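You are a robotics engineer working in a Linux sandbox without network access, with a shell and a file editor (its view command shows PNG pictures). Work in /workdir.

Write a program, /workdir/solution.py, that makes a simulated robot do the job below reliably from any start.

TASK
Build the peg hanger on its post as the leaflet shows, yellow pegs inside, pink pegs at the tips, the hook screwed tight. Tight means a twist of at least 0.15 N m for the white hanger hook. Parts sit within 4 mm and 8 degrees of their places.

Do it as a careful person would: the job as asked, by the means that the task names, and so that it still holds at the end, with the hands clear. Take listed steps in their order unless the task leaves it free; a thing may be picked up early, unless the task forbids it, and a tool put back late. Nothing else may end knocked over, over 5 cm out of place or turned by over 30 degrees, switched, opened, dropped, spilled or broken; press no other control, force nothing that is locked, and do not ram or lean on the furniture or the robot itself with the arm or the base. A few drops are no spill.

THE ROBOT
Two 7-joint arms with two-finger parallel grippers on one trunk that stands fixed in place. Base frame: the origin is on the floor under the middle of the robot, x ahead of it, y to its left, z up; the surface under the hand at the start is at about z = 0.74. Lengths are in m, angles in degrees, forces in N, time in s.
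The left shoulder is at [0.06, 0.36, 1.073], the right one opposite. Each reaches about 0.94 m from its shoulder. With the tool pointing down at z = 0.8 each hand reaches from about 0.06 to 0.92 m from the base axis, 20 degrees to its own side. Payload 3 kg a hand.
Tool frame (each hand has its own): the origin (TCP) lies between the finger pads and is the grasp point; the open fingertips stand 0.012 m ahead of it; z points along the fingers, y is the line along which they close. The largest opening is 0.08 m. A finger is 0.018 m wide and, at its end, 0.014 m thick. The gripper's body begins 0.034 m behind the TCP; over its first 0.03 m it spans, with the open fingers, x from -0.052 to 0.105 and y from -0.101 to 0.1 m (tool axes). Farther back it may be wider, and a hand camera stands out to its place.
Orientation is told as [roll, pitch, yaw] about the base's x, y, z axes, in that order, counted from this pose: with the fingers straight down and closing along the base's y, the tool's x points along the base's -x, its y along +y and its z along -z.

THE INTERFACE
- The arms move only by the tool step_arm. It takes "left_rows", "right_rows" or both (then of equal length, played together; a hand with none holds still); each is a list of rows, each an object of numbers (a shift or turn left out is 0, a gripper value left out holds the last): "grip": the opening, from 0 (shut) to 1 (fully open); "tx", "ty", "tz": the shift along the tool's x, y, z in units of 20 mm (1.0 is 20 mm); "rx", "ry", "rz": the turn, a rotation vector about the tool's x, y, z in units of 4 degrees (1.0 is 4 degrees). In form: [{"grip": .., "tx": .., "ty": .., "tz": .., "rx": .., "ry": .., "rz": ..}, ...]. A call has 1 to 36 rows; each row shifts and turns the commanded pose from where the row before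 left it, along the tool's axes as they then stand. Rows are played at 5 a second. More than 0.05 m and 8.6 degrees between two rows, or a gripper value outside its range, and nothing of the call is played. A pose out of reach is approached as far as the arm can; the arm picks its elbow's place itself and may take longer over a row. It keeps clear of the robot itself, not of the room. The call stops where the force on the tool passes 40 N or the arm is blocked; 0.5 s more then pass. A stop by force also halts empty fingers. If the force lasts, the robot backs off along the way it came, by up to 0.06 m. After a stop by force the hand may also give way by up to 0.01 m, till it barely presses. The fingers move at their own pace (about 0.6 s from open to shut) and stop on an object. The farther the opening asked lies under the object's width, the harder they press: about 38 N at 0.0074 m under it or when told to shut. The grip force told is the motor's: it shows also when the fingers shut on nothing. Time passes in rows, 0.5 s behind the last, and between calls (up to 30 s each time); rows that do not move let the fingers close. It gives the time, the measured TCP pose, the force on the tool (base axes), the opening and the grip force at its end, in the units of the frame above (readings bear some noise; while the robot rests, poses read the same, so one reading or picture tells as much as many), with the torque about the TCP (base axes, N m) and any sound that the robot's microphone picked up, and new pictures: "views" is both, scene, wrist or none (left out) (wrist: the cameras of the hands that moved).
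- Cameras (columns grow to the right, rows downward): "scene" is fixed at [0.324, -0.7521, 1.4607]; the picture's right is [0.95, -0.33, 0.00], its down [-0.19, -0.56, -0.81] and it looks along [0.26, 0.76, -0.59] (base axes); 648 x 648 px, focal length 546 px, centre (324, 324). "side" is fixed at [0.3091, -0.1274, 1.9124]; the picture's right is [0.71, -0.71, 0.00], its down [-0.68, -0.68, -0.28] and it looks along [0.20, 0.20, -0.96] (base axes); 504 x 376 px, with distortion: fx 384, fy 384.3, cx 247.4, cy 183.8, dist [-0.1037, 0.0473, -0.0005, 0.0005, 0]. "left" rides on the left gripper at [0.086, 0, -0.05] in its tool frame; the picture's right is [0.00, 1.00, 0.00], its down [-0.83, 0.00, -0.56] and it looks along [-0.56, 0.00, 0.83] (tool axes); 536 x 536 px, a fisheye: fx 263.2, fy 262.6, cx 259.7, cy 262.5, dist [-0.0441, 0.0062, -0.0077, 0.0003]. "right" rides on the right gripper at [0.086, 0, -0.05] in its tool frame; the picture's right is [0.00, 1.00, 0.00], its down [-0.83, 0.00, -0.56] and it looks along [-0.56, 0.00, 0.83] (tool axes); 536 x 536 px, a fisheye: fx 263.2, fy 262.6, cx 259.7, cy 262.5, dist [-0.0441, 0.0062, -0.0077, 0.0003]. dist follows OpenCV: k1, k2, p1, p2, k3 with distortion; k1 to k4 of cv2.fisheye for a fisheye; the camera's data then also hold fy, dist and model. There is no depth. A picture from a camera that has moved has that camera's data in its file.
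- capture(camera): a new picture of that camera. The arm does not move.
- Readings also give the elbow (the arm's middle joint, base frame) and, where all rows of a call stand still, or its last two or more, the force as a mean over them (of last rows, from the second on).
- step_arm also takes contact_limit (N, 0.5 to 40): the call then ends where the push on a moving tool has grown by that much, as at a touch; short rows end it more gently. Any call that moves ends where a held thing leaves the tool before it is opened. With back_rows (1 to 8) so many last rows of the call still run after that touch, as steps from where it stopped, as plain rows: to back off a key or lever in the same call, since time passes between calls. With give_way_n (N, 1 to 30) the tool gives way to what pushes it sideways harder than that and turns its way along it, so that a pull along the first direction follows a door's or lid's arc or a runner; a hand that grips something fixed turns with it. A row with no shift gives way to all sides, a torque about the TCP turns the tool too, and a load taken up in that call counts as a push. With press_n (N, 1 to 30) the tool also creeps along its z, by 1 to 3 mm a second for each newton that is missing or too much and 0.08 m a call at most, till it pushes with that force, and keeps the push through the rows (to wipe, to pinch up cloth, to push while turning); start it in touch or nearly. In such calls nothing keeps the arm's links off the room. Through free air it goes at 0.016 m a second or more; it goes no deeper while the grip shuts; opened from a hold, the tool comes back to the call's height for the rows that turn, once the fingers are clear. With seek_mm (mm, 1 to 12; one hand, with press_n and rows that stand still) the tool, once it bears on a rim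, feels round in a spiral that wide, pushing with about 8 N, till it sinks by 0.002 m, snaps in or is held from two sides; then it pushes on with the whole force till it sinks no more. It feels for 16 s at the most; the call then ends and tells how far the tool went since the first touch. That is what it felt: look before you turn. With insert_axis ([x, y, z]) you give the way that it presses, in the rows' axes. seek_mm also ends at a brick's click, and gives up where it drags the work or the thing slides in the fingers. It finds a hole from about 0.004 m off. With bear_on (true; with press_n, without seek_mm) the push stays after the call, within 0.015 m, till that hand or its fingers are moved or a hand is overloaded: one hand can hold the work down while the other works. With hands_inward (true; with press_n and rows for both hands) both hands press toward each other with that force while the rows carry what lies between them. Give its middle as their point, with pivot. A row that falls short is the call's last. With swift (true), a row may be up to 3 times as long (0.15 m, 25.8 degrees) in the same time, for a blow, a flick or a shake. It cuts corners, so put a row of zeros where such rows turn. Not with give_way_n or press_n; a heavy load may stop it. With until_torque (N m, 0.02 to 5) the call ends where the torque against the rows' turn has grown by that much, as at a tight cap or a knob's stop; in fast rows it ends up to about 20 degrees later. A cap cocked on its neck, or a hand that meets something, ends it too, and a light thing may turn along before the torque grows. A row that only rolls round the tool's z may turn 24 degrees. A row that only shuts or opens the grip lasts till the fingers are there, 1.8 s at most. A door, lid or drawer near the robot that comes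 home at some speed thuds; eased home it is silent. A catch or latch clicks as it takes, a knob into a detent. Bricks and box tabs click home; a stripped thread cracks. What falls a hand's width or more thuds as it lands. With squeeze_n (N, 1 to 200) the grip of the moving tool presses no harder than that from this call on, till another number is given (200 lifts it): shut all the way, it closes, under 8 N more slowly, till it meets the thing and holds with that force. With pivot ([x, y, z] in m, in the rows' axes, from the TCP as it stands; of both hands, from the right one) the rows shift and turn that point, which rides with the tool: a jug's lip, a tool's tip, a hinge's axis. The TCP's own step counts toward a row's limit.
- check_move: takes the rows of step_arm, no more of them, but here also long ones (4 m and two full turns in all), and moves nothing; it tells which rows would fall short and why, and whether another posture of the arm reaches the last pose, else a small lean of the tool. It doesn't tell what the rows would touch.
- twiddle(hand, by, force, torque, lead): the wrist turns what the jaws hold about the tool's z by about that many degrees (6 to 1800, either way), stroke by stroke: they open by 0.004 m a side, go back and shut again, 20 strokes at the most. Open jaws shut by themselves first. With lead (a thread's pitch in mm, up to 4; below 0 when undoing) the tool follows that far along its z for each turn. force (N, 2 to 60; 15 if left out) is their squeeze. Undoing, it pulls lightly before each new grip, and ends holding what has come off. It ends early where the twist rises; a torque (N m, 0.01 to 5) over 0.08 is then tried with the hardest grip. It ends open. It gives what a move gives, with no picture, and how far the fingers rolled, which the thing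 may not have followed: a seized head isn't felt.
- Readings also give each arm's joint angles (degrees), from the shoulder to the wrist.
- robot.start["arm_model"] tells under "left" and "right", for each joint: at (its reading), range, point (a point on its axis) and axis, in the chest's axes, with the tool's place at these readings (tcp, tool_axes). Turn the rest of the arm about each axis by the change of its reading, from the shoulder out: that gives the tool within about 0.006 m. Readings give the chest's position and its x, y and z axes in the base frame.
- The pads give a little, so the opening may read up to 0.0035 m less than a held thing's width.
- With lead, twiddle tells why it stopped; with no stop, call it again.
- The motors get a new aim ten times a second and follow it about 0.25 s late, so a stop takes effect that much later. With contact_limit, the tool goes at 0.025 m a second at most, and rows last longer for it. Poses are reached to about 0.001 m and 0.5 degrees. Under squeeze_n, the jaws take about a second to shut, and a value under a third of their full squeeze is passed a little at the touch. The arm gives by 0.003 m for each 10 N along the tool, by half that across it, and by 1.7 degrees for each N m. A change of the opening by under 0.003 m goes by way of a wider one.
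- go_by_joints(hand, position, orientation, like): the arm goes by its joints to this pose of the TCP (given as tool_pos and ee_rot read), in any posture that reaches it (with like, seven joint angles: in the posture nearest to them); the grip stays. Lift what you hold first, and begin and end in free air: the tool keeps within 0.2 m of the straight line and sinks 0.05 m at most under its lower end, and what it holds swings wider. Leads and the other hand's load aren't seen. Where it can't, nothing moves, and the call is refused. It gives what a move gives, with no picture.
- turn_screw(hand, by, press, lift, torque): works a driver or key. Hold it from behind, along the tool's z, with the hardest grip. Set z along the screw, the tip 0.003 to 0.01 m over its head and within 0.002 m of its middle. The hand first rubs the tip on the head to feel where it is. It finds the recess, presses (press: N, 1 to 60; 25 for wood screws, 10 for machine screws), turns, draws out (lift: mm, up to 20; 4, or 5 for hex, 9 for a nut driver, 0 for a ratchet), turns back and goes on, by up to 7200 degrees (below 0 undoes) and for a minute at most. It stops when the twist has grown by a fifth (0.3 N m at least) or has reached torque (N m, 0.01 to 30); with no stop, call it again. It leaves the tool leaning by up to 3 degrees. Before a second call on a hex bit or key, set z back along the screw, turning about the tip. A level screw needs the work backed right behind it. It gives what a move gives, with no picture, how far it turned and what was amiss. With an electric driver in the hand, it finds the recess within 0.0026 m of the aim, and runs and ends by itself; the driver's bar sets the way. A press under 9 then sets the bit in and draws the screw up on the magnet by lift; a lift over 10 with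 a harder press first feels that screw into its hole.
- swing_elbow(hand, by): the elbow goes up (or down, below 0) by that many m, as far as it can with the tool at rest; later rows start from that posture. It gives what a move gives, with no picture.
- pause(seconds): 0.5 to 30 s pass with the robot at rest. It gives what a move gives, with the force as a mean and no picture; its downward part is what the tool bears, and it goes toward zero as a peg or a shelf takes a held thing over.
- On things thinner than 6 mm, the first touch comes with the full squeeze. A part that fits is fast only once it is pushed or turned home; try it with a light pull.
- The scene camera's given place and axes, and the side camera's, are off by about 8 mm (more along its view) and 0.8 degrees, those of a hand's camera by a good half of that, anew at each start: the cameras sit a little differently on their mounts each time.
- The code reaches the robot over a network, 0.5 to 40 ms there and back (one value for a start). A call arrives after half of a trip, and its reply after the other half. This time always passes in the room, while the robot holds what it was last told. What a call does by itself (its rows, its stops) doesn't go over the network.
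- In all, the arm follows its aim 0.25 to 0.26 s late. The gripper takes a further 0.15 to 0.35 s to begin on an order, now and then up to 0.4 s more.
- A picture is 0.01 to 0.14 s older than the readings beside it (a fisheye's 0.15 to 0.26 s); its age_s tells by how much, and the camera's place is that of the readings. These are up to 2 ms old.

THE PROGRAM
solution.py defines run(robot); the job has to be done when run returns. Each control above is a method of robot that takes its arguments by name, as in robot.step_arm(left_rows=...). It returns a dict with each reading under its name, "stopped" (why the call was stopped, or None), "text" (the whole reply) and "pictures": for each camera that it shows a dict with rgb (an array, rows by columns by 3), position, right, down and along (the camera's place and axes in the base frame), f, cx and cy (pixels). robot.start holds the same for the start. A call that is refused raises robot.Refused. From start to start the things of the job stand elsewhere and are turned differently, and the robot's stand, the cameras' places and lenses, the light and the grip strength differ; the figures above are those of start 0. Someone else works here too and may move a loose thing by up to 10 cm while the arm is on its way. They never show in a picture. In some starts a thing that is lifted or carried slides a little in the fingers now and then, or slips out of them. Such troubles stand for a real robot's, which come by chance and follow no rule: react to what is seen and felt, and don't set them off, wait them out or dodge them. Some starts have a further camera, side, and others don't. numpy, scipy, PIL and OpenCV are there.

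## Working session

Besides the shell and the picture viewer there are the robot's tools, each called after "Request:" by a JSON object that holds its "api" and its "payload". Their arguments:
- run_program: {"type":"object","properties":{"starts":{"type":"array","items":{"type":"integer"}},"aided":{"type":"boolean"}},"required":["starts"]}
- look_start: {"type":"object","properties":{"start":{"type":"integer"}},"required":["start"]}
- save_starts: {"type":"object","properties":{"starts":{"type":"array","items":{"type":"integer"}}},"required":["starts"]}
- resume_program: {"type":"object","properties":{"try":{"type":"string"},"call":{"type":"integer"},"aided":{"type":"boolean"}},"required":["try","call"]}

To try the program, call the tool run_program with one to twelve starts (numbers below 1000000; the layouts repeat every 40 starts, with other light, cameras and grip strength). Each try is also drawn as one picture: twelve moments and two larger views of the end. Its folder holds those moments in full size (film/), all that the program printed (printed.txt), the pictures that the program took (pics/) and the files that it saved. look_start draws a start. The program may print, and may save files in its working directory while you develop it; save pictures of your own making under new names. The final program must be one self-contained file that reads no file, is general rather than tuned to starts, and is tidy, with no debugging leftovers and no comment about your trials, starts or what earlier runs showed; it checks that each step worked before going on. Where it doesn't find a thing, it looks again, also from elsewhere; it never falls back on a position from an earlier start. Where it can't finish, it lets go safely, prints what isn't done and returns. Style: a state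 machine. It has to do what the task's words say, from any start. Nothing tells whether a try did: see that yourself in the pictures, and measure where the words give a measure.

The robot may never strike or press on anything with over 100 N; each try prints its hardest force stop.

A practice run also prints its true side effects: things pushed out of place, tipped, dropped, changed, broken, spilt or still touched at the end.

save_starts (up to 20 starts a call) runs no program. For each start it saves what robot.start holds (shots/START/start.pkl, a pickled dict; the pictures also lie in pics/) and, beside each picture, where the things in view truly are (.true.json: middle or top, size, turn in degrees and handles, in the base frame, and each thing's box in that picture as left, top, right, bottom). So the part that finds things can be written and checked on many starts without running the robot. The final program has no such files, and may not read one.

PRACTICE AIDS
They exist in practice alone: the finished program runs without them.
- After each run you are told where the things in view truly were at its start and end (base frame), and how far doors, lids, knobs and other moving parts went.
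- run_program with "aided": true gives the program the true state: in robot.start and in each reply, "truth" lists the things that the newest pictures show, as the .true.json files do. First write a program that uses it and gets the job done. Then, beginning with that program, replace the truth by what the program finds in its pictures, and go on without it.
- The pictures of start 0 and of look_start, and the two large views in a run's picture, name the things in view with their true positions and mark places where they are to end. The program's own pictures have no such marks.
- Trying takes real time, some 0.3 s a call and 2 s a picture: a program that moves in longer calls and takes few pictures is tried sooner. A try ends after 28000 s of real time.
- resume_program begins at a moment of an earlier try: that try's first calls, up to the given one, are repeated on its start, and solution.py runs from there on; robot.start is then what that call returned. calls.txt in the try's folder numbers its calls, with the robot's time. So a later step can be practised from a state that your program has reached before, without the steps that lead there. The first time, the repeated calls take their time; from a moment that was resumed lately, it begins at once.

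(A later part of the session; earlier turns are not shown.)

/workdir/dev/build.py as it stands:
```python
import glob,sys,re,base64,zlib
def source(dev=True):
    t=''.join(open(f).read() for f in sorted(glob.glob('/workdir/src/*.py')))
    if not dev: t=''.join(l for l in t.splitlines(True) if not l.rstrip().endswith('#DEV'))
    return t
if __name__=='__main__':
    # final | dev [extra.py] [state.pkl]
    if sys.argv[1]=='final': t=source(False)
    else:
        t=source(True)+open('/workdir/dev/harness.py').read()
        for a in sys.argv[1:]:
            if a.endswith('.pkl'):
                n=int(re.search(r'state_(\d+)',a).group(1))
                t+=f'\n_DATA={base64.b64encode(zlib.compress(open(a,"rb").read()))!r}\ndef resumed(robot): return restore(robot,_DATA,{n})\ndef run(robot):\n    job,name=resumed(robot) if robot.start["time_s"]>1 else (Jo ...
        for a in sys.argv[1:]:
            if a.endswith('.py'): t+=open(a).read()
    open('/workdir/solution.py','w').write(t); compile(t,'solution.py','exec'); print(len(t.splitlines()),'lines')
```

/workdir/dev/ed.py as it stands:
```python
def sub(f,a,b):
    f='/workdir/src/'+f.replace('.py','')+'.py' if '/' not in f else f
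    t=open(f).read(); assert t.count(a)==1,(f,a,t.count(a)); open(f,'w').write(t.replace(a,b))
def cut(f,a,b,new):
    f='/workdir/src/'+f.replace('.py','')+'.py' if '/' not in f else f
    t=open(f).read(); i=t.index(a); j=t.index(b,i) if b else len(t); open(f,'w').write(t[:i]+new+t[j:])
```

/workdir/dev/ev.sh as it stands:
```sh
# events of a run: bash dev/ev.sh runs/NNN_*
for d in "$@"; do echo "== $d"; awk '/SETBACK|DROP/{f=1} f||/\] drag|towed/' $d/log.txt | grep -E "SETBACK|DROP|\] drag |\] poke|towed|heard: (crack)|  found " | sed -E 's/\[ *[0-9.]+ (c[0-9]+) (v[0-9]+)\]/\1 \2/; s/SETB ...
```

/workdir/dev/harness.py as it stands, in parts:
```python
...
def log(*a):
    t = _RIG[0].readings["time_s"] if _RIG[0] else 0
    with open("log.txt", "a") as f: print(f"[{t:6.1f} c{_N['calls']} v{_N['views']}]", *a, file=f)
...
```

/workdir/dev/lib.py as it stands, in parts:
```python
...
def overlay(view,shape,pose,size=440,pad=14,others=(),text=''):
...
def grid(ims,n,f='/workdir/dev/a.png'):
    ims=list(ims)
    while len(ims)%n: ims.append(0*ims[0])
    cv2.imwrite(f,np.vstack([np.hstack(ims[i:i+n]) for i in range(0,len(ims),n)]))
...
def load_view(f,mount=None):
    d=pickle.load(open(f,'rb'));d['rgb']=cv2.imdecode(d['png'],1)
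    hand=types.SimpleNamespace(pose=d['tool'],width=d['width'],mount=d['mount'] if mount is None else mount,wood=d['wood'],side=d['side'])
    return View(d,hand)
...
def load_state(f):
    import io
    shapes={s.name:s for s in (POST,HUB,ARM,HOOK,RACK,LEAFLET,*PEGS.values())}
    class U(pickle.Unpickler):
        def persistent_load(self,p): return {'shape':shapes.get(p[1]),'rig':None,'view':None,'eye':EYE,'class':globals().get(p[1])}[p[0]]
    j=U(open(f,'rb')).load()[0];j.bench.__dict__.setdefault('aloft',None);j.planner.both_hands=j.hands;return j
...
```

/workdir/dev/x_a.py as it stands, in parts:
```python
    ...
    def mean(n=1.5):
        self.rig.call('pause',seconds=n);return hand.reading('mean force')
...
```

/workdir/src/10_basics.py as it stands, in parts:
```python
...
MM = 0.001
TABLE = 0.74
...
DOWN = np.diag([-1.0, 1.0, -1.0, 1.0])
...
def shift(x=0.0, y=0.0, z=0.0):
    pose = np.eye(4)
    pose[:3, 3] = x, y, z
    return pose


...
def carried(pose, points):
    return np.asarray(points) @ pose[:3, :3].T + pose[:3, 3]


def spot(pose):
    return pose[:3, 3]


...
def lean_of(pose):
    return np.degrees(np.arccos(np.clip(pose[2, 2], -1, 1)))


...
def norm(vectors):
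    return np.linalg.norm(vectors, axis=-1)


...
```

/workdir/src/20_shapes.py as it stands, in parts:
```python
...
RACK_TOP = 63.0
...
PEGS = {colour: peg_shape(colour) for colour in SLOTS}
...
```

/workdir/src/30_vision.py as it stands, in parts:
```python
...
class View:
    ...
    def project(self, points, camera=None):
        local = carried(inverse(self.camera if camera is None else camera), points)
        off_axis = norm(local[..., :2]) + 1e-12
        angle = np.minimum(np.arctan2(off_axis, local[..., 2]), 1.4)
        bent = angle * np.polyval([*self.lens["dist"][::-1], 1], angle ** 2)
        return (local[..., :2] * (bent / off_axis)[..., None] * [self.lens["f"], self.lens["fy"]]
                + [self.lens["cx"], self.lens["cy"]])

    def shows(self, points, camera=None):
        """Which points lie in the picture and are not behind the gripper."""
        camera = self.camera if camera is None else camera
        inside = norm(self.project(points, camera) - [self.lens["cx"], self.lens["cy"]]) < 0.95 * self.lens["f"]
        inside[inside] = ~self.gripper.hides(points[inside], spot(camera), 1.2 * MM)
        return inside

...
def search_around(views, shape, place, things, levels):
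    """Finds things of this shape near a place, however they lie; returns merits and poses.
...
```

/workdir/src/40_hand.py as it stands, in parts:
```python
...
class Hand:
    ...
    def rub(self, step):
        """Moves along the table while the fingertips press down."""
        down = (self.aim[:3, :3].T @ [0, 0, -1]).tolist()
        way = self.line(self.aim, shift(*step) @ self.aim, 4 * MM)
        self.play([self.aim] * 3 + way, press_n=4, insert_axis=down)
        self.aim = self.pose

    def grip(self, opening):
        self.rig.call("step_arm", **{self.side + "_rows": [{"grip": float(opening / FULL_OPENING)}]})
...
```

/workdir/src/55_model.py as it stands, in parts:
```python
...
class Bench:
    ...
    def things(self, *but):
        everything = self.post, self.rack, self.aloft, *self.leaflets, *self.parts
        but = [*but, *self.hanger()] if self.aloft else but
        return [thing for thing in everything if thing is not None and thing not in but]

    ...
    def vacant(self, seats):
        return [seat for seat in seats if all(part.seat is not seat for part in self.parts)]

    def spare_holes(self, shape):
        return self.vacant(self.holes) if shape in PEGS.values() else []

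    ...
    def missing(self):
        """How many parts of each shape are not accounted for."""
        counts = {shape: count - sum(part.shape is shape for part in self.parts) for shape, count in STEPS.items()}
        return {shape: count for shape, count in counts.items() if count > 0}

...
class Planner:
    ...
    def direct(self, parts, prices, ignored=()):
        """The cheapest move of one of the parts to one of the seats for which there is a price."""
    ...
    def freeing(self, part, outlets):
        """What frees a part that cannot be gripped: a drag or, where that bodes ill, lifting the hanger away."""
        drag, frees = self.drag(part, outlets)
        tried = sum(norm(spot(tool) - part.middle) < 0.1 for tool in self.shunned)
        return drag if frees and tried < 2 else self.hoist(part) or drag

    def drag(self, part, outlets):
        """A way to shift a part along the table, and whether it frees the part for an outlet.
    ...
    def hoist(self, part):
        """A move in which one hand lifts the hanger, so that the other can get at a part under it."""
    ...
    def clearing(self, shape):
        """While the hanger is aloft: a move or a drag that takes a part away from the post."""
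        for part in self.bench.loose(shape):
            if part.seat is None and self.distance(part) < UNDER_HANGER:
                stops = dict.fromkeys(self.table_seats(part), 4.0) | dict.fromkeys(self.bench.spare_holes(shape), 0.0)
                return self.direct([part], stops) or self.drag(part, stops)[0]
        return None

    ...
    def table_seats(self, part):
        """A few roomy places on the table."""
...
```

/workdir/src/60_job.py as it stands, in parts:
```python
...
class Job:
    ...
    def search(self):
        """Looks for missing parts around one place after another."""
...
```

```bash
cd /workdir; grep -vE "slide|swing|refit|around|read seat" runs/030_start86/log.txt | sed -E 's/ +/ /g' | cut -c1-170 | head -90
```

```text
[1400.7 c791 v0] STATE choose 06:50:50
[1400.7 c791 v0] STATE drag 06:51:42
[1400.7 c791 v0] drag right [557.2 103.8 747. ] [-29.7 0. 87.3] tool [575.9 146.7 767.2] [-47.5 -48.9 180. ] [-0.087 0.049]
[1445.3 c797 v1] SHORT 7.0 0.4 ["right joints allow a turn about the tool's z of: [170.0, -160.0]"]
[1445.3 c797 v1] dragged [484.4 203.1 754.9] [ -47.6 -49.1 -179.7] [ 3.48 -5.09 6.28]
[1446.6 c798 v1] STATE search 06:52:24
[1461.3 c807 v4] twist [0.3 0.8 0.7]
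[1461.3 c807 v4] found yellow peg [556.3 103.3 747. ] [-30.2 0. 87.3] 0.65
[1461.3 c807 v4] STATE search 06:52:46
[1461.3 c807 v4] STATE choose 06:52:46
[1461.3 c807 v4] move right hook [659.6 50.6 855.4] [22.6 -0.1 -0.1] -> [659.6 50.6 875.4] [22.6 -0.1 -0.1] cost 0.0 grasp [ 0. 0. 91.2] [180. 0. 180.]
[1461.3 c807 v4] STATE approach 06:53:27
[1495.9 c810 v5] STATE hoist 06:53:47
[1500.7 c814 v5] grip 0.0082 [ 0.1 -0.1 0.1]
[1507.1 c816 v5] STATE choose 06:54:07
[1507.1 c816 v5] STATE drag 06:54:28
[1507.1 c816 v5] drag left [556.3 103.3 747. ] [-30.2 0. 87.3] tool [570.6 126.1 765.7] [119. 1.2 180. ] [-0.02 -0.035]
[1537.1 c821 v6] STOPPED stopped in row 8 (left hand): the force on the tool changed by as much as was asked; the commanded pose now lies on the row's line, as far along 
[1539.2 c823 v6] STOPPED stopped in row 3 (left hand): the force on the tool changed by as much as was asked; the commanded pose now lies on the row's line, as far along 
[1543.1 c825 v6] STOPPED stopped in row 12 (left hand): the force on the tool passed its limit at 40 N (the readings are from after the stop); the commanded pose is now t
[1543.1 c825 v6] dragged [556.3 101.4 763.5] [ 119. 1.3 -179.6] [ 0.25 0.46 -0.01]
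[1544.4 c826 v6] STATE search 06:55:42
[1546.1 c827 v6] SHORT 4.7 0.2 ["left joints allow a turn about the tool's z of: [200.0, -110.0]", 'stops so far: 1, the hardest at 40 N']
[1550.0 c830 v7] SHORT 4.3 0.1 ["left joints allow a turn about the tool's z of: [280.0, -30.0]", 'stops so far: 1, the hardest at 40 N']
[1557.2 c835 v9] found yellow peg [542.7 82. 747. ] [-33.8 0. 87.3] 0.6
[1557.2 c835 v9] STATE search 06:56:17
[1557.2 c835 v9] STATE choose 06:56:17
[1557.2 c835 v9] move left yellow peg [542.7 82. 747. ] [-33.8 0. 87.3] -> [ 411.6 -152.6 802. ] [104.8 0. 0. ] cost 7.5 grasp [ 0. 9.8 10.3] [ 90. 50. 180.]
[1557.2 c835 v9] STATE approach 06:56:17
[1563.5 c838 v10] STATE grasp 06:56:33
[1568.9 c843 v10] grip 0.0201 [0. 0.4 0.4]
[1570.0 c844 v10] STATE carry 06:56:48
[1573.0 c846 v10] SOUND heard: thud
[1573.0 c846 v10] SETBACK carry the yellow peg slipped out
[1573.0 c846 v10] STATE recover 06:56:58
[1574.2 c847 v10] STATE search 06:57:01
[1588.0 c856 v13] found yellow peg [509.7 5.5 747. ] [-149.5 0. 87.3] 0.63
[1588.0 c856 v13] STATE search 06:57:43
[1588.0 c856 v13] STATE choose 06:57:43
[1588.0 c856 v13] move left yellow peg [509.7 5.5 747. ] [-149.5 0. 87.3] -> [454.2 210. 747. ] [90. 0. 87.3] cost 14.3 grasp [0. 8.5 7.6] [ -90. -75. -180.]
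[1588.0 c856 v13] STATE approach 06:57:43
[1594.8 c859 v14] STATE grasp 06:58:04
[1601.7 c866 v14] grip 0.0203 [0.1 0.2 0.6]
[1602.8 c867 v14] STATE carry 06:58:27
[1608.6 c868 v14] STATE insert 06:58:51
[1609.6 c870 v15] hold [-0.2 -0. 0.2 0.1 -0.4 0.9] 0.81
[1615.5 c876 v15] STOPPED stopped in row 4 (left hand): the force on the tool changed by as much as was asked; the commanded pose now lies on the row's line, as far along
[1617.5 c878 v15] STOPPED stopped in row 2 (left hand): the force on the tool changed by as much as was asked; the commanded pose now lies on the row's line, as far along
[1618.6 c879 v15] lowered to 0.4
[1618.6 c879 v15] inserted to 0.4
[1618.6 c879 v15] STATE release 06:59:21
[1620.8 c881 v15] STATE search 06:59:27
[1620.8 c881 v15] STATE choose 06:59:27
[1620.8 c881 v15] STATE rehang 06:59:27
[1626.8 c882 v15] STATE carry 06:59:45
[1630.6 c883 v15] STATE insert 06:59:59
[1631.6 c885 v16] hold [ 0.5 -0.9 -0.2 -0.6 0.1 1. ] 0.72
[1638.8 c890 v16] STOPPED stopped in row 4 (right hand): the force on the tool changed by as much as was asked; the commanded pose now lies on the row's line, as far alon
[1639.8 c891 v16] lowered to 0.5
[1639.8 c891 v16] inserted to 0.5
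[1639.8 c891 v16] STATE release 07:00:24
[1642.1 c893 v16] STATE find_hanger 07:00:27
[1644.1 c896 v17] twist [0.9 1.6 0.7 0.6 0.7 0.7]
[1644.1 c896 v17] hanger [-0. 0.1 -0.1] [-1.3 0. -0. ] 0.9
[1644.1 c896 v17] STATE search 07:00:31
[1644.1 c896 v17] STATE choose 07:00:31
[1644.1 c896 v17] move right yellow peg [455.9 210.2 747. ] [90.4 -0.1 87.2] -> [405.8 210. 747. ] [-90. 0. 87.3] cost 19.1 grasp [0. 6.5 4.8] [ 90. -90. 0.]
[1644.1 c896 v17] STATE approach 07:00:35
[1654.9 c899 v18] STATE grasp 07:00:42
[1661.9 c906 v18] grip 0.0202 [ 0.1 -0.1 0. ]
[1663.0 c907 v18] STATE carry 07:00:48
[1666.4 c908 v18] STOPPED stopped in row 13 (right hand): the held thing left the tool; the commanded pose is now the measured one
[1666.4 c908 v18] SETBACK carry the yellow peg slipped out
[1666.4 c908 v18] STATE recover 07:00:52
[1667.5 c909 v18] STATE search 07:00:52
[1684.9 c919 v21] found yellow peg [437.9 217.3 747. ] [56.3 0. 87.3] 0.67
[1684.9 c919 v21] STATE search 07:01:14
[1684.9 c919 v21] STATE choose 07:01:14
[1684.9 c919 v21] move left yellow peg [437.9 217.3 747. ] [56.3 0. 87.3] -> [442.1 230.9 747. ] [150. 0. 87.3] cost 18.0 grasp [0. 8.5 7.6] [ 90. 75. -180.]
[1684.9 c919 v21] STATE approach 07:01:17
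[1695.4 c922 v22] STATE grasp 07:01:25
[1700.1 c926 v22] grip 0.0202 [ 0.2 -0.2 0. ]
[1701.2 c927 v22] STATE carry 07:01:33
[1704.8 c928 v22] STATE insert 07:01:40
[1705.8 c930 v23] hold [-0.2 -0.1 0.2 -0.4 -0.2 -0. ] 0.7
[1711.5 c936 v23] lowered to -0.2
[1711.5 c936 v23] inserted to -0.2
[1711.5 c936 v23] STATE release 07:01:52
[1713.8 c938 v23] STATE search 07:01:54
[1713.8 c938 v23] STATE choose 07:01:54
```

View /workdir/runs/030_start86/film.png

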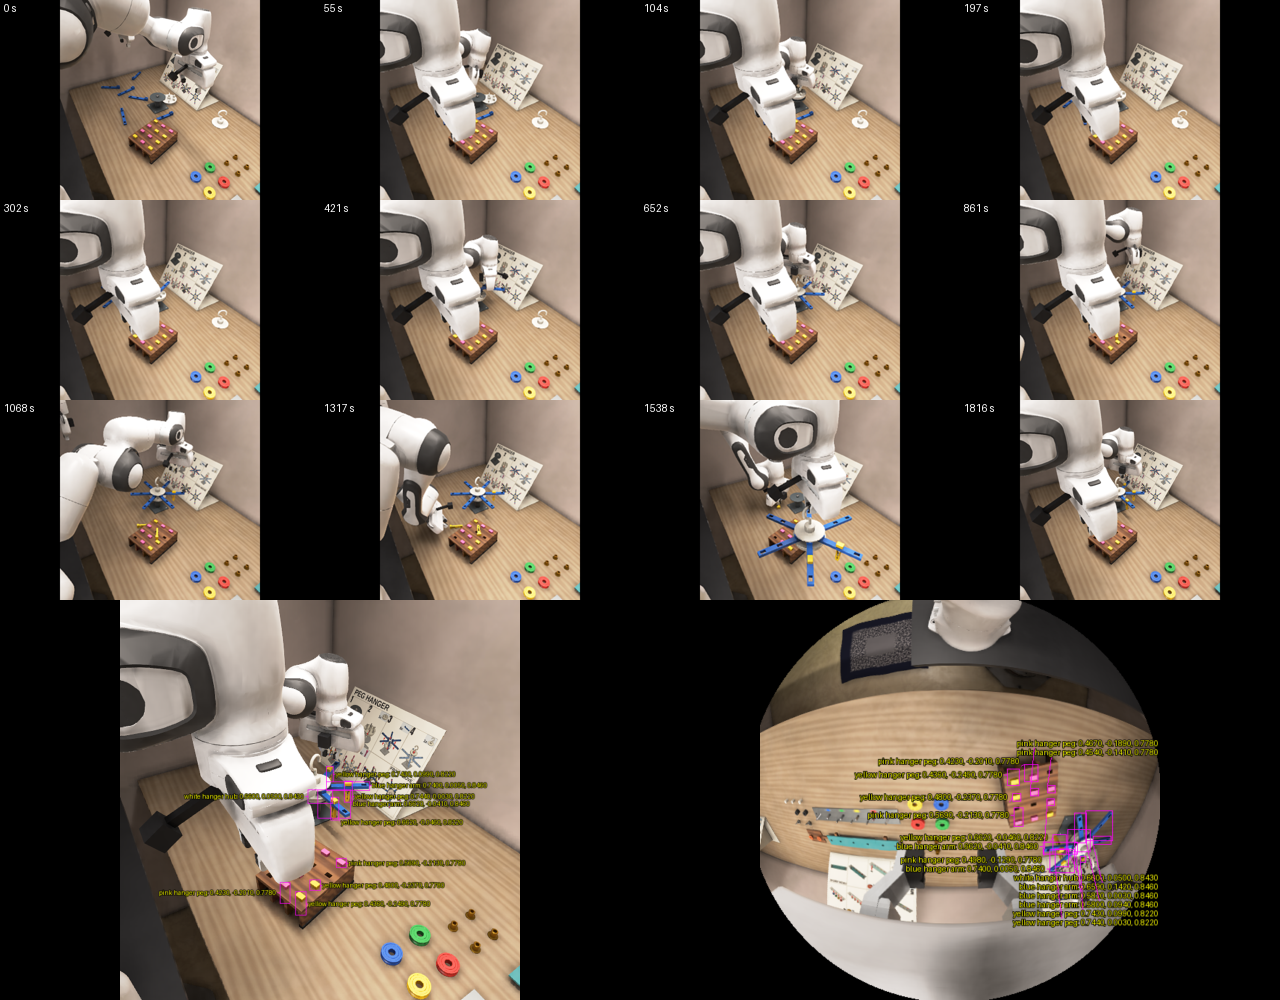

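```bash
cd /workdir && grep -vE "slide|swing|refit|around|read seat|STATE|STOPPED" runs/030_start86/log.txt | sed -E 's/ +/ /g' | cut -c1-150 | tail -14; python - <<'EOF'
import glob,re
n={};
for f in sorted(glob.glob('/workdir/runs/0[12-3]*/log.txt')):
    cur=None
    for l in open(f):
        m=re.search(r'move \w+ (yellow|pink) peg \[(.*?)\] \[(.*?)\] -> .* grasp \[(.*?)\] \[(.*?)\]',l)
        if m:
            a=[float(x) for x in m.group(3).split()];g=[float(x) for x in m.group(5).split()]
            cur=('lying' if max(abs(a[1]),abs(a[2]))>45 else 'up',abs(round(g[1])),'w' if abs(round(g[0]))==90 else 'n');last=None
        elif ' move ' in l: cur=None
        if cur and ' grip 0' in l: last=n.setdefault(cur if cur[0]=='lying' else 'up',[0,0,[]]);last[0]+=1;t0=float(l[1:7]);
        if cur and 'DROP' in l: cur=None
        if cur and 'slipped out' in l and last: last[1]+=1;last[2].append(f.split('/')[3][:3]+f.split('start')[1][:2]+f':{float(l[1:7])-t0:.0f}s');cur=None
for k,v in sorted(n.items(),key=str): print(k,v)
EOF
```

```text
[1747.9 c968 v25] inserted to 57.4
[1750.4 c971 v26] hold [ 0.1 -0.1 -0. -0.7 -0.2 -0.6] 0.67
[1750.4 c971 v26] rack [ 490.5 -183.8 739.4] [15. 0. 0.] moved [0.1 0.1] match 0.67
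[1765.0 c984 v26] inserted to 34.5
[1777.1 c993 v27] seated [-0.8 2.4 0.4] [ 0.6 -0.2 -0.2]
[1777.1 c993 v27] move left yellow peg [ 408.7 -154.7 802.8] [105.5 -0.2 -0.2] -> [742.3 98.4 846.4] [30.8 0. 0. ] cost 1.0 grasp [ 0. 0. 13.3] [ -0. 
[1779.6 c994 v27] SHORT 5.8 0.3 ["left joints allow a turn about the tool's z of: [220.0, -170.0]", 'stops so far: 1, the hardest at 40 N']
[1780.6 c996 v28] rack [ 489.6 -183.6 739.4] [15.5 0. 0. ] moved [0.9 0.5] match 0.74
[1783.6 c998 v28] SHORT 4.5 0.3 ["left joints allow a turn about the tool's z of: [230.0, -170.0]", 'stops so far: 1, the hardest at 40 N']
[1787.4 c1003 v28] grip 0.0129 [-0. -0.2 0.6]
[1797.2 c1007 v29] hold [ 0.1 0. 0. -0.2 -0.3 -0.3] 0.77
[1811.7 c1019 v29] inserted to 1.2
[1815.5 c1023 v30] twist [0.9 0.7 1. 0.6 1.1]
[1815.5 c1023 v30] seated [0.9 0. 1.6] [ 0.1 -0.6 0.4]
up [430, 3, ['0212/:6s', '02653:6s', '02986:7s']]
('lying', 40, 'w') [2, 0, []]
('lying', 50, 'n') [2, 0, []]
('lying', 50, 'w') [4, 1, ['03086:4s']]
('lying', 60, 'w') [1, 0, []]
('lying', 70, 'w') [1, 0, []]
('lying', 75, 'w') [2, 0, []]
('lying', 90, 'n') [1, 0, []]
('lying', 90, 'w') [3, 1, ['03086:4s']]
```

```bash
cd /workdir && cat > /tmp/e3.py <<'EOF'
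from ed import *
sub('55_model','''        return drag if frees and tried < 2 else self.hoist(part) or drag
''','''        return drag if frees and tried < 2 and lean_of(drag.tool @ DOWN) < 35 else self.hoist(part) or drag
''')
sub('55_model','''                stops = dict.fromkeys(self.table_seats(part), 4.0) | dict.fromkeys(self.bench.spare_holes(shape), 0.0)
                return self.direct([part], stops) or self.drag(part, stops)[0]
''','''                stops, holes = self.table_seats(part), self.bench.spare_holes(shape)
                onward = self.onward([part], self.bench.vacant(self.bench.seats[shape]) + holes, stops)
                outlets = dict.fromkeys(stops, 30.0) | onward | dict.fromkeys(holes, 0.0)
                return self.direct([part], outlets) or self.drag(part, outlets)[0]
''')
sub('40_hand','press_n=4, insert_axis=down)\n        self.aim = self.pose\n\n    def grip','press_n=4, insert_axis=down, contact_limit=15)\n        self.aim = self.pose\n\n    def grip')
EOF
PYTHONPATH=/workdir/dev python /tmp/e3.py; W=120 bash dev/ev.sh runs/029_start81 | tail -12; awk '/ c787 /{f=1} f' runs/029_start81/log.txt | grep -E "around|STATE search" | head -4 | sed -E 's/ +/ /g' | cut -c1-420
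```

```text
c560 v81 ! carry the yellow peg slipped out
c602 v94 ! approach the yellow peg is not where it was
c630 v103 found yellow peg [ 583 -144. 813. ] [ 84 -85 0. ] 0.37
c630 v103 drag left [ 583 -144. 813. ] [ 84 -85 0. ] tool [ 585 -121 833] [-154 -1 -180. ] [-0.004 -0.04 ]
c643 v104 ! drag the fingers touched something beside the yellow peg
c644 v104 drag left [ 582 -146 813. ] [ 83. -85 0. ] tool [ 584 -119 833] [ 18 1. 180. ] [-0.005 -0.04 ]
c652 v105 ! drag the yellow peg is not where it was
c745 v123 DROP yellow peg [541 -96 905] [-83 -0 -0] row 3 of 20 r 299
c747 v123 ! carry the yellow peg slipped out
c785 v135 found yellow peg [ 728 -125 747. ] [-84 0. 87] 0.61
c887 v146 ! choose no yellow peg is in sight
c942 v164 ! choose no yellow peg is in sight
```

```bash
cd /workdir && awk '/ c545 /{f=1} f' runs/029_start81/log.txt | grep -E "around|move|DROP|SETBACK|found|refit yellow" | sed -E 's/ +/ /g; s/\(np.float64//g' | cut -c1-330 | head -34
```

```text
(no output)
```

```bash
cd /workdir && awk '{c=$0; sub(/.* c/,"",c)} /c55[0-9] v/{f=1} f' runs/029_start81/log.txt | grep -E "around|\] move|DROP|SETBACK|found|refit yellow" | sed -E 's/ +/ /g; s/\.[0-9]( |\])/\1/g' | cut -c1-250 | head -34
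```

```text
[ 863 c552 v81] rack [559 -88 739. ] [165 0. 0. ] moved [0 0] match 0.68
[ 863 c552 v81] refit yellow peg [581 -95. 802. ] [-104. 0. 0.] moved [0 0] match 0.79
[ 872 c558 v81] DROP yellow peg [581 -93 903. ] [-1.04e+02 1.00e-01 2.00e-01] row 0 of 13 r 275
[ 875 c560 v81] SETBACK carry the yellow peg slipped out
[ 891 c570 v84] refit arm [679 167 836] [150 1 -0] moved [0 0] match 0.84
[ 891 c570 v84] refit arm [678 132 835] [-149 0 0] moved [0 0] match 0.88
[ 891 c570 v84] refit arm [709 114 836. ] [-89 0 -0] moved [0 0] match 0.84
[ 891 c570 v84] refit arm [742 168 836] [31 0 -0] moved [0. 0.] match 0.0
[ 891 c570 v84] refit arm [710 186 836] [90 0 -0] moved [0. 0.] match 0.0
[ 891 c570 v84] refit arm [740 132 835] [-29 0. 0] moved [0 0] match 0.76
[ 891 c570 v84] around yellow peg 1 [(0.16, '[ 579 -105 785] [ 63 31 170]'), (0.14, '[584 -93 798. ] [167 -0. 0. ]')]
[ 909 c579 v87] refit arm [679 168 836] [ 1.507e+02 1.100e+00 -1.000e-01] moved [0 0] match 0.78
[ 909 c579 v87] refit arm [678 132 835] [-1.496e+02 2.000e-01 1.000e-01] moved [0 0] match 0.84
[ 909 c579 v87] refit arm [709 114 835] [-90 0 -0] moved [0 0] match 0.85
[ 909 c579 v87] refit arm [741 168. 836] [30 0 -0] moved [0 0] match 0.59
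[ 909 c579 v87] refit arm [710 185 836] [90 0 -0] moved [0 0] match 0.73
[ 909 c579 v87] refit arm [741 132 835] [-29 0 0] moved [0 0] match 0.72
[ 909 c579 v87] around yellow peg 1 [(0.2, '[ 580 -103 798] [-17 11 133. ]')]
[ 926 c588 v90] refit arm [679 168 836] [150 1 -0] moved [0. 0.] match 0.0
[ 926 c588 v90] refit arm [679 132 835] [-1.493e+02 1.000e-01 2.000e-01] moved [0 0] match 0.92
[ 926 c588 v90] refit arm [709 114 836. ] [-89 0 -0] moved [0 1] match 0.86
[ 926 c588 v90] refit arm [742 167 836] [30 0 -0] moved [0. 0.] match 0.0
[ 926 c588 v90] refit arm [710 185 836] [89 0 -0] moved [0. 0.] match 0.0
[ 926 c588 v90] refit arm [740 132 835] [-30 0 0] moved [0. 0.] match 0.0
[ 926 c588 v90] around yellow peg 2 [(0.18, '[ 599. -107 787] [ 71 15 140]'), (0.24, '[ 563 -136 826] [-16 -35 -27]')]
[ 949 c598 v93] around yellow peg 2 [(0.33, '[ 603 -397 754] [ 145 -9 -153]'), (0.24, '[ 585 -140 831] [-37. 44 46]'), (0.27, '[ 606 -405 749] [ -8 0. 179]'), (0.3, '[ 604 -401 747. ] [121 0. 87]'), (0.25, '[ 616 -398 798. ] [145 0. 0. ]'), (0.19, '[
[ 949 c598 v93] move left yellow peg [ 569 -143 802. ] [-104 0. 0. ] -> [794 198 845] [-149 0. 0. ] cost 1 grasp [ 0. 0. 13] [180. 0. 180.]
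[ 967 c602 v94] rack [559 -88 738] [165 0. 0. ] moved [0 0. ] match 0.62
[ 967 c602 v94] refit yellow peg [ 569 -143 801] [-104 0. 0. ] moved [0 0] match 0.49
[ 967 c602 v94] SETBACK approach the yellow peg is not where it was
[ 981 c611 v97] refit arm [679 168 836] [150 1 -0] moved [0. 0.] match 0.0
[ 981 c611 v97] refit arm [679 132 835] [-1.493e+02 1.000e-01 2.000e-01] moved [0. 0.] match 0.0
[ 981 c611 v97] refit arm [709 114 836. ] [-89 0 -0] moved [0. 0.] match 0.0
[ 981 c611 v97] refit arm [742 167 836] [30 0 -0] moved [0. 0.] match 0.0
```

```bash
cd /workdir/dev && cat > t58.py <<'EOF'
from lib import *
def crop(v,place,size=320,r=70):
    c=v.project(np.array([place]))[0];k=size/2/r
    A=np.array([[-k,0,size/2+k*c[0]],[0,-k,size/2+k*c[1]]]);return cv2.warpAffine(v.image[:,:,::-1].astype(np.uint8),A,(size,size),flags=cv2.INTER_CUBIC)
if __name__=='__main__':
    run=sys.argv[1];ims=[]
    for a in sys.argv[2:]:
        n,x,y,z,r=map(float,a.split(','));ims.append(crop(load_view(f'/workdir/runs/{run}/view_{int(n):03d}.pkl'),np.array([x,y,z])/1e3,r=r))
    grid(ims,4)
EOF
python t58.py 029_start81 82,580,-95,800,80 83,580,-95,800,80 84,580,-95,800,80 94,575,-130,800,110 103,580,-130,800,80 104,580,-130,800,110 105,580,-130,800,110 108,580,-130,800,80 135,710,100,840,150 138,710,150,840,150 141,710,150,840,150 146,710,150,840,150; grep -E "DROP|SETBACK|found|\] move" ../runs/029_start81/log.txt | awk '/c652/{f=1} f' | sed -E 's/ +/ /g; s/\.[0-9]( |\])/\1/g' | cut -c1-130
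```

```text
[1120 c652 v105] refit yellow peg [ 578 -144. 813] [ 80 -85 0. ] moved [3 2] match 0.26
[1120 c652 v105] SETBACK drag the yellow peg is not where it was
[1135 c661 v108] refit arm [678 167 836] [150 0 -0] moved [0. 0.] match 0.0
[1135 c661 v108] refit arm [679 132 835] [-1.492e+02 0.000e+00 1.000e-01] moved [0 0] match 0.83
[1135 c661 v108] refit arm [709 114 835] [-89 0 -0] moved [0 0. ] match 0.79
[1135 c661 v108] refit arm [742 168 836] [31 0 -0] moved [0. 0.] match 0.0
[1135 c661 v108] refit arm [709 185 836] [90 0 -0] moved [0. 0.] match 0.0
[1135 c661 v108] refit arm [741 132 835] [-29 0 0] moved [0. 0.] match 0.0
[1179 c680 v114] refit arm [678 167 836] [149 0 -0] moved [0 0] match 0.87
[1179 c680 v114] refit arm [678 132 835] [-1.494e+02 0.000e+00 1.000e-01] moved [0 0] match 0.92
[1179 c680 v114] refit arm [709 114 835] [-89 0 -0] moved [0 0] match 0.72
[1179 c680 v114] refit arm [742 168 836] [31 0 -0] moved [0. 0.] match 0.0
[1179 c680 v114] refit arm [709 185 836] [90 -0. -0] moved [0 0] match 0.91
[1179 c680 v114] refit arm [741 132 835] [-29 0 0] moved [0. 0.] match 0.0
[1198 c689 v117] move left yellow peg [ 569 -143 802] [74 0. -0] -> [793 199 845] [31 0. 0. ] cost 1 grasp [ 0. 0. 13] [ -0. 0. 18
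[1215 c693 v118] rack [559 -88 738] [165 0. 0. ] moved [0 0. ] match 0.58
[1215 c693 v118] refit yellow peg [ 568 -143 802] [74 0. -0] moved [1 0] match 0.6
[1230 c704 v119] refit arm [741. 167 836] [30 0 -0] moved [1 0] match 0.42
[1230 c704 v119] refit arm [678 168 836] [150 0 -0] moved [0 1] match 0.93
[1230 c704 v119] refit arm [678 133 835] [-1.499e+02 0.000e+00 1.000e-01] moved [0. 0.] match 0.0
[1230 c704 v119] refit arm [709 114 836. ] [-90 -0 -0] moved [0 0] match 0.9
[1230 c704 v119] refit arm [741 167 836] [30 0 -0] moved [1 0] match 0.42
[1230 c704 v119] refit arm [709 186 836. ] [90 0 -0] moved [0 0] match 0.87
[1230 c704 v119] refit arm [740 131 835] [-30 0 0] moved [0 0] match 0.85
[1240 c712 v120] refit arm [740 168. 836] [30 0 -0] moved [1 0] match 0.66
[1249 c721 v121] refit arm [740 168 836] [30 0 -0] moved [0 0. ] match 0.69
[1265 c734 v122] refit arm [678 168 836] [150 0. -0] moved [0 0] match 0.69
[1265 c734 v122] refit arm [678 133 835] [-1.499e+02 0.000e+00 1.000e-01] moved [0. 0.] match 0.0
[1265 c734 v122] refit arm [709 114 836. ] [-90 -0 -0] moved [0. 0.] match 0.0
[1265 c734 v122] refit arm [740 167 836] [30 0 -0] moved [0 0] match 0.56
[1265 c734 v122] refit arm [709 186. 835] [90 0 -0] moved [0 0] match 0.96
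[1265 c734 v122] refit arm [740 131 835] [-29 0. 0] moved [0 0] match 0.86
[1265 c734 v122] refit yellow peg [792 197 846] [29 -0 0] moved [2 1] match 0.55
[1265 c734 v122] move left yellow peg [ 524 -131 801] [-104 0. 0. ] -> [626 102 845] [30 0. 0. ] cost 1 grasp [ 0. 0. 13] [180. 0.
[1272 c737 v123] rack [559 -89 738] [165 0. 0. ] moved [0 0] match 0.65
[1272 c737 v123] refit yellow peg [ 524 -132 801] [-105 0. 0. ] moved [0 0] match 0.76
[1282 c745 v123] DROP yellow peg [541 -96 905] [-83 -0 -0] row 3 of 20 r 299
[1286 c747 v123] SETBACK carry the yellow peg slipped out
[1299 c757 v126] refit arm [678 168 836] [150 0. -0] moved [0. 0.] match 0.0
[1299 c757 v126] refit arm [678 132 835] [-1.489e+02 1.000e-01 1.000e-01] moved [0 1] match 0.25
[1299 c757 v126] refit arm [709 114 836. ] [-89 -0 -0] moved [0 1. ] match 0.94
[1299 c757 v126] refit arm [740 167 836] [29 0 -0] moved [0. 0.] match 0.0
[1299 c757 v126] refit arm [709 186. 835] [90. 0 -0] moved [0. 0.] match 0.0
[1299 c757 v126] refit arm [740 131. 835] [-30 0. 0] moved [0. 0.] match 0.0
[1318 c766 v129] refit arm [678 168 836] [150 0. -0] moved [0. 0.] match 0.0
[1318 c766 v129] refit arm [679 132. 835] [-1.493e+02 -0.000e+00 1.000e-01] moved [1 0] match 0.91
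[1318 c766 v129] refit arm [709 114 836. ] [-89 -0 -0] moved [0. 0] match 0.85
[1318 c766 v129] refit arm [740 168 836] [30 0 -0] moved [0. 0.] match 0.0
[1318 c766 v129] refit arm [709 186. 835] [90 0 -0] moved [0. 0.] match 0.0
[1318 c766 v129] refit arm [740 131 835] [-29 0. 0] moved [0. 0.] match 0.0
[1362 c785 v135] refit arm [678 168 836] [150 0. -0] moved [0 0] match 0.9
[1362 c785 v135] refit arm [678 132 835] [-1.494e+02 -0.000e+00 1.000e-01] moved [0 0] match 0.85
[1362 c785 v135] refit arm [709 114 836. ] [-89 0. -0] moved [0 0] match 0.8
[1362 c785 v135] refit arm [740 167 836] [31 0 -0] moved [0 1. ] match 0.56
[1362 c785 v135] refit arm [709 186. 835] [90 0 -0] moved [0. 0.] match 0.0
[1362 c785 v135] refit arm [740 132 836. ] [-29 0. 0] moved [1. 0.] match 0.78
[1362 c785 v135] found yellow peg [ 728 -125 747. ] [-84 0. 87] 0.61
[1362 c785 v135] move right yellow peg [ 728 -125 747. ] [-84 0. 87] -> [417 150 747. ] [-150. 0. 87] cost 19 grasp [0. 6 4] [-90.
[1376 c788 v136] refit yellow peg [ 728 -126 746] [-84 0. 87] moved [0 0] match 0.77
[1397 c805 v137] move right yellow peg [418 149 747. ] [-150 -0. 87] -> [ 569 -143 801] [-104 0. 0. ] cost 7 grasp [ 0. 9 10] [ 90
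[1400 c808 v138] refit yellow peg [417 150 747. ] [-150 -0. 87] moved [1 0] match 0.76
[1412 c817 v139] rack [558 -89 738] [165 0. 0. ] moved [0 0] match 0.64
[1432 c831 v140] refit yellow peg [ 569 -143 802] [-104 0 0] moved [0 0] match 0.82
[1432 c831 v140] move left yellow peg [ 569 -143 802] [-104 0 0] -> [709. 246 845] [-89 0. 0. ] cost 1 grasp [ 0. 0. 13] [180. 0. 
[1440 c835 v141] rack [559 -89 738] [165 0. 0. ] moved [0 0] match 0.65
[1440 c835 v141] refit yellow peg [ 569 -143 802] [-104 0 0] moved [0 0] match 0.67
[1454 c843 v142] refit arm [709 185 835] [90 0 -0] moved [0 0] match 0.85
[1472 c859 v143] refit arm [679. 168 836] [151. 0 -0] moved [0 1] match 0.94
[1472 c859 v143] refit arm [678 132 835] [-1.494e+02 -3.000e-01 1.000e-01] moved [0 0] match 0.69
[1472 c859 v143] refit arm [709 114 836. ] [-90 0. -0] moved [0. 0.] match 0.0
[1472 c859 v143] refit arm [740 168 836] [30 0 -0] moved [0 0] match 0.7
[1472 c859 v143] refit arm [709 185 835] [90 0 -0] moved [0 0] match 0.83
[1472 c859 v143] refit arm [740 132. 836. ] [-30 0. 0] moved [0. 0.] match 0.0
[1472 c859 v143] refit yellow peg [709 245 846] [-88 2 -0] moved [0 2] match 0.6
[1472 c859 v143] move left yellow peg [ 479 -120 801] [-104 0. 0. ] -> [626 102 845] [30 0. 0. ] cost 1 grasp [ 0. 0. 13] [180. 0.
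[1480 c862 v144] rack [560 -90. 738] [165 0. 0. ] moved [0 0. ] match 0.69
[1480 c862 v144] refit yellow peg [ 480 -121 801] [-104 0. 0. ] moved [0 0] match 0.79
[1495 c873 v145] refit arm [678 132. 835] [-1.494e+02 -2.000e-01 1.000e-01] moved [0 0] match 0.89
[1512 c887 v146] refit arm [678 168 836] [ 1.506e+02 1.000e-01 -2.000e-01] moved [0 0] match 0.96
[1512 c887 v146] refit arm [678 132. 835] [-1.495e+02 -1.000e-01 1.000e-01] moved [0 0] match 0.87
[1512 c887 v146] refit arm [709 114 836. ] [-90. 0 -0] moved [0 0] match 0.91
[1512 c887 v146] refit arm [740 168 836] [30 0 -0] moved [0. 0.] match 0.0
[1512 c887 v146] refit arm [709 185 835] [90 0 -0] moved [0. 0.] match 0.0
[1512 c887 v146] refit arm [740 132 835] [-29 0 0] moved [0 0] match 0.67
[1512 c887 v146] refit yellow peg [627 101 846] [30 -2. 0. ] moved [0 2] match 0.93
[1512 c887 v146] SETBACK choose no yellow peg is in sight
[1540 c905 v152] refit arm [679. 168. 836] [150 0 -0] moved [0 0] match 0.83
[1540 c905 v152] refit arm [678 132. 836. ] [-1.496e+02 -1.000e-01 1.000e-01] moved [0 0] match 0.88
[1540 c905 v152] refit arm [709 114 836. ] [-90 0 -0] moved [0. 0.] match 0.0
[1540 c905 v152] refit arm [740 168 836] [30. 0 -0] moved [0 0] match 0.55
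[1540 c905 v152] refit arm [709 185 835] [90 0 -0] moved [0 0] match 0.85
[1540 c905 v152] refit arm [740 131 835] [-30 0 0] moved [0 0] match 0.73
[1561 c914 v155] refit arm [679 168 836] [150 0 -0] moved [0. 0.] match 0.0
[1561 c914 v155] refit arm [679 132 836. ] [-1.493e+02 -2.000e-01 1.000e-01] moved [0 0] match 0.89
[1561 c914 v155] refit arm [709 114 836. ] [-91. 0 -0] moved [0. 0.] match 0.0
[1561 c914 v155] refit arm [741. 167 836] [29 0 -0] moved [0. 0.] match 0.0
[1561 c914 v155] refit arm [710 185 835] [89 0 -0] moved [0. 0.] match 0.0
[1561 c914 v155] refit arm [740 131 835] [-30 0 0] moved [0. 0.] match 0.0
[1576 c923 v158] refit arm [679 168. 835] [150 0 -0] moved [0 0] match 0.89
[1576 c923 v158] refit arm [679 132 835] [-1.495e+02 1.000e-01 1.000e-01] moved [0 0] match 0.83
[1576 c923 v158] refit arm [710 114 836. ] [-90 0 -0. ] moved [0 0] match 0.71
[1576 c923 v158] refit arm [740 167 836] [30. 0 -0] moved [0 0] match 0.37
[1576 c923 v158] refit arm [710 185 835] [89 0 -0] moved [0 0] match 0.55
[1576 c923 v158] refit arm [741 132 835] [-29 0 0] moved [0 0] match 0.82
[1615 c942 v164] SETBACK choose no yellow peg is in sight
```

View /workdir/dev/a.png

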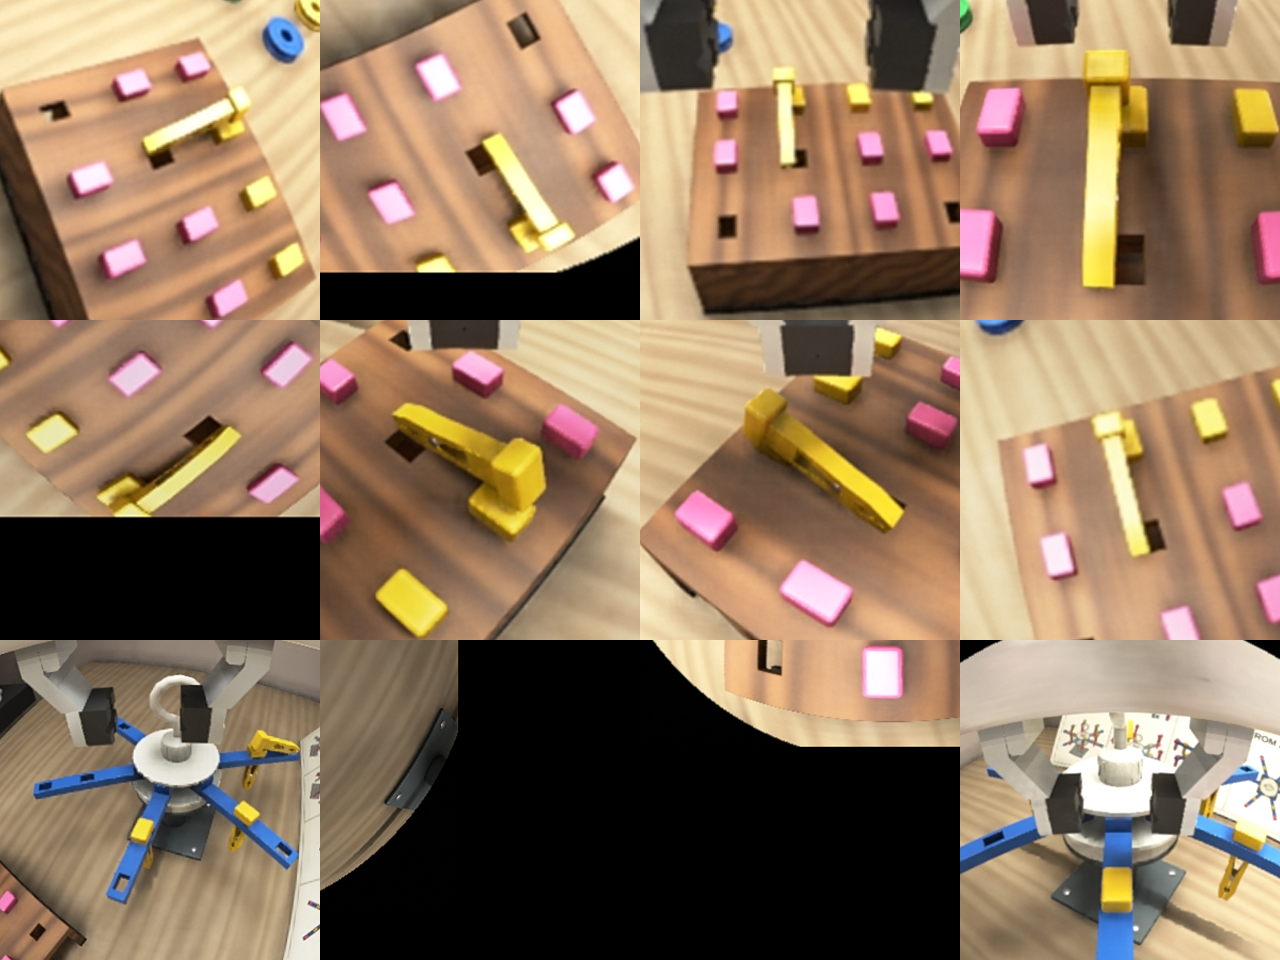

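```bash
cd /workdir/dev && cat > t59.py <<'EOF'
# re-run every logged search for a lost peg whose place is near the rack
from lib import *
import re,os,warnings;warnings.simplefilter('ignore')
def cases():
    out=[]
    for run in sorted(glob.glob('/workdir/runs/0[12-3]*')):
        if not os.path.exists(run+'/log.txt'): continue
        last=None;fresh=False
        for l in open(run+'/log.txt'):
            m=re.match(r'\[ *[\d.]+ c(\d+) v(\d+)\] (.*)',l)
            if not m: continue
            if m.group(3).startswith('STATE recover') or m.group(3).startswith('STATE drag'): fresh=True
            if m.group(3).startswith('STATE search'): last=int(m.group(1))
            if re.match(r' *around (yellow|pink)',m.group(3)) and fresh: out.append((run,last,int(m.group(2))));fresh=False
    return out
def load(run,c,v):
    j=load_state(f'{run}/state_{c:04d}_search.pkl');return j,[load_view(f'{run}/view_{k:03d}.pkl') for k in range(v-2,v+1)]
if __name__=='__main__':
  ims=[];C=cases()
  for i,(run,c,v) in enumerate(C):
    if len(sys.argv)>2 and str(i) not in sys.argv[2:]: continue
    try: j,V=load(run,c,v)
    except Exception as e: continue
    b=j.bench;sh=[s for s in b.missing() if s in PEGS.values()]
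    if not sh or not j.places: continue
    place=np.array(j.places[0])
    if len(sys.argv)==2 and norm(place-spot(b.rack.pose)[:2])>.13: continue
    t=time.time();F=sorted(search_around(V,sh[0],place,b.things(),(TABLE,TABLE+RACK_TOP*MM)),key=lambda f:-f[0])
    print(i,run[-11:],c,[(round(float(m),2),(spot(P)*1e3).round().tolist()) for m,P in F[:2]],f'{time.time()-t:.0f}s',flush=True)
    P=F[0][1] if F else shift(*place,.8);w=max(V,key=lambda w:w.shows(carried(P,sh[0].cloud)).mean()+.01*(w is V[0]))
    ims.append(overlay(w,sh[0],P,256,35,text=f'{i} {F[0][0] if F else 0:.2f}'))
  grid(ims,5,f'/workdir/dev/{sys.argv[1]}.png')
EOF
export OMP_NUM_THREADS=1 OPENBLAS_NUM_THREADS=1; timeout 570 python t59.py a
```

```text
20 029_start81 602 [(0.26, [752.0, -352.0, 750.0]), (0.21, [581.0, -148.0, 794.0])] 5s
21 029_start81 652 [(0.21, [593.0, -96.0, 803.0]), (0.15, [724.0, -296.0, 822.0])] 4s
22 029_start81 748 [(0.29, [729.0, -127.0, 747.0]), (0.29, [729.0, -127.0, 747.0])] 5s
24 029_start86 452 [(0.26, [489.0, -224.0, 813.0]), (0.26, [489.0, -224.0, 813.0])] 2s
27 029_start86 676 [(0.39, [510.0, -223.0, 810.0]), (0.36, [510.0, -223.0, 808.0])] 3s
28 029_start86 698 [(0.17, [520.0, -201.0, 794.0]), (0.15, [672.0, -380.0, 823.0])] 4s
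```

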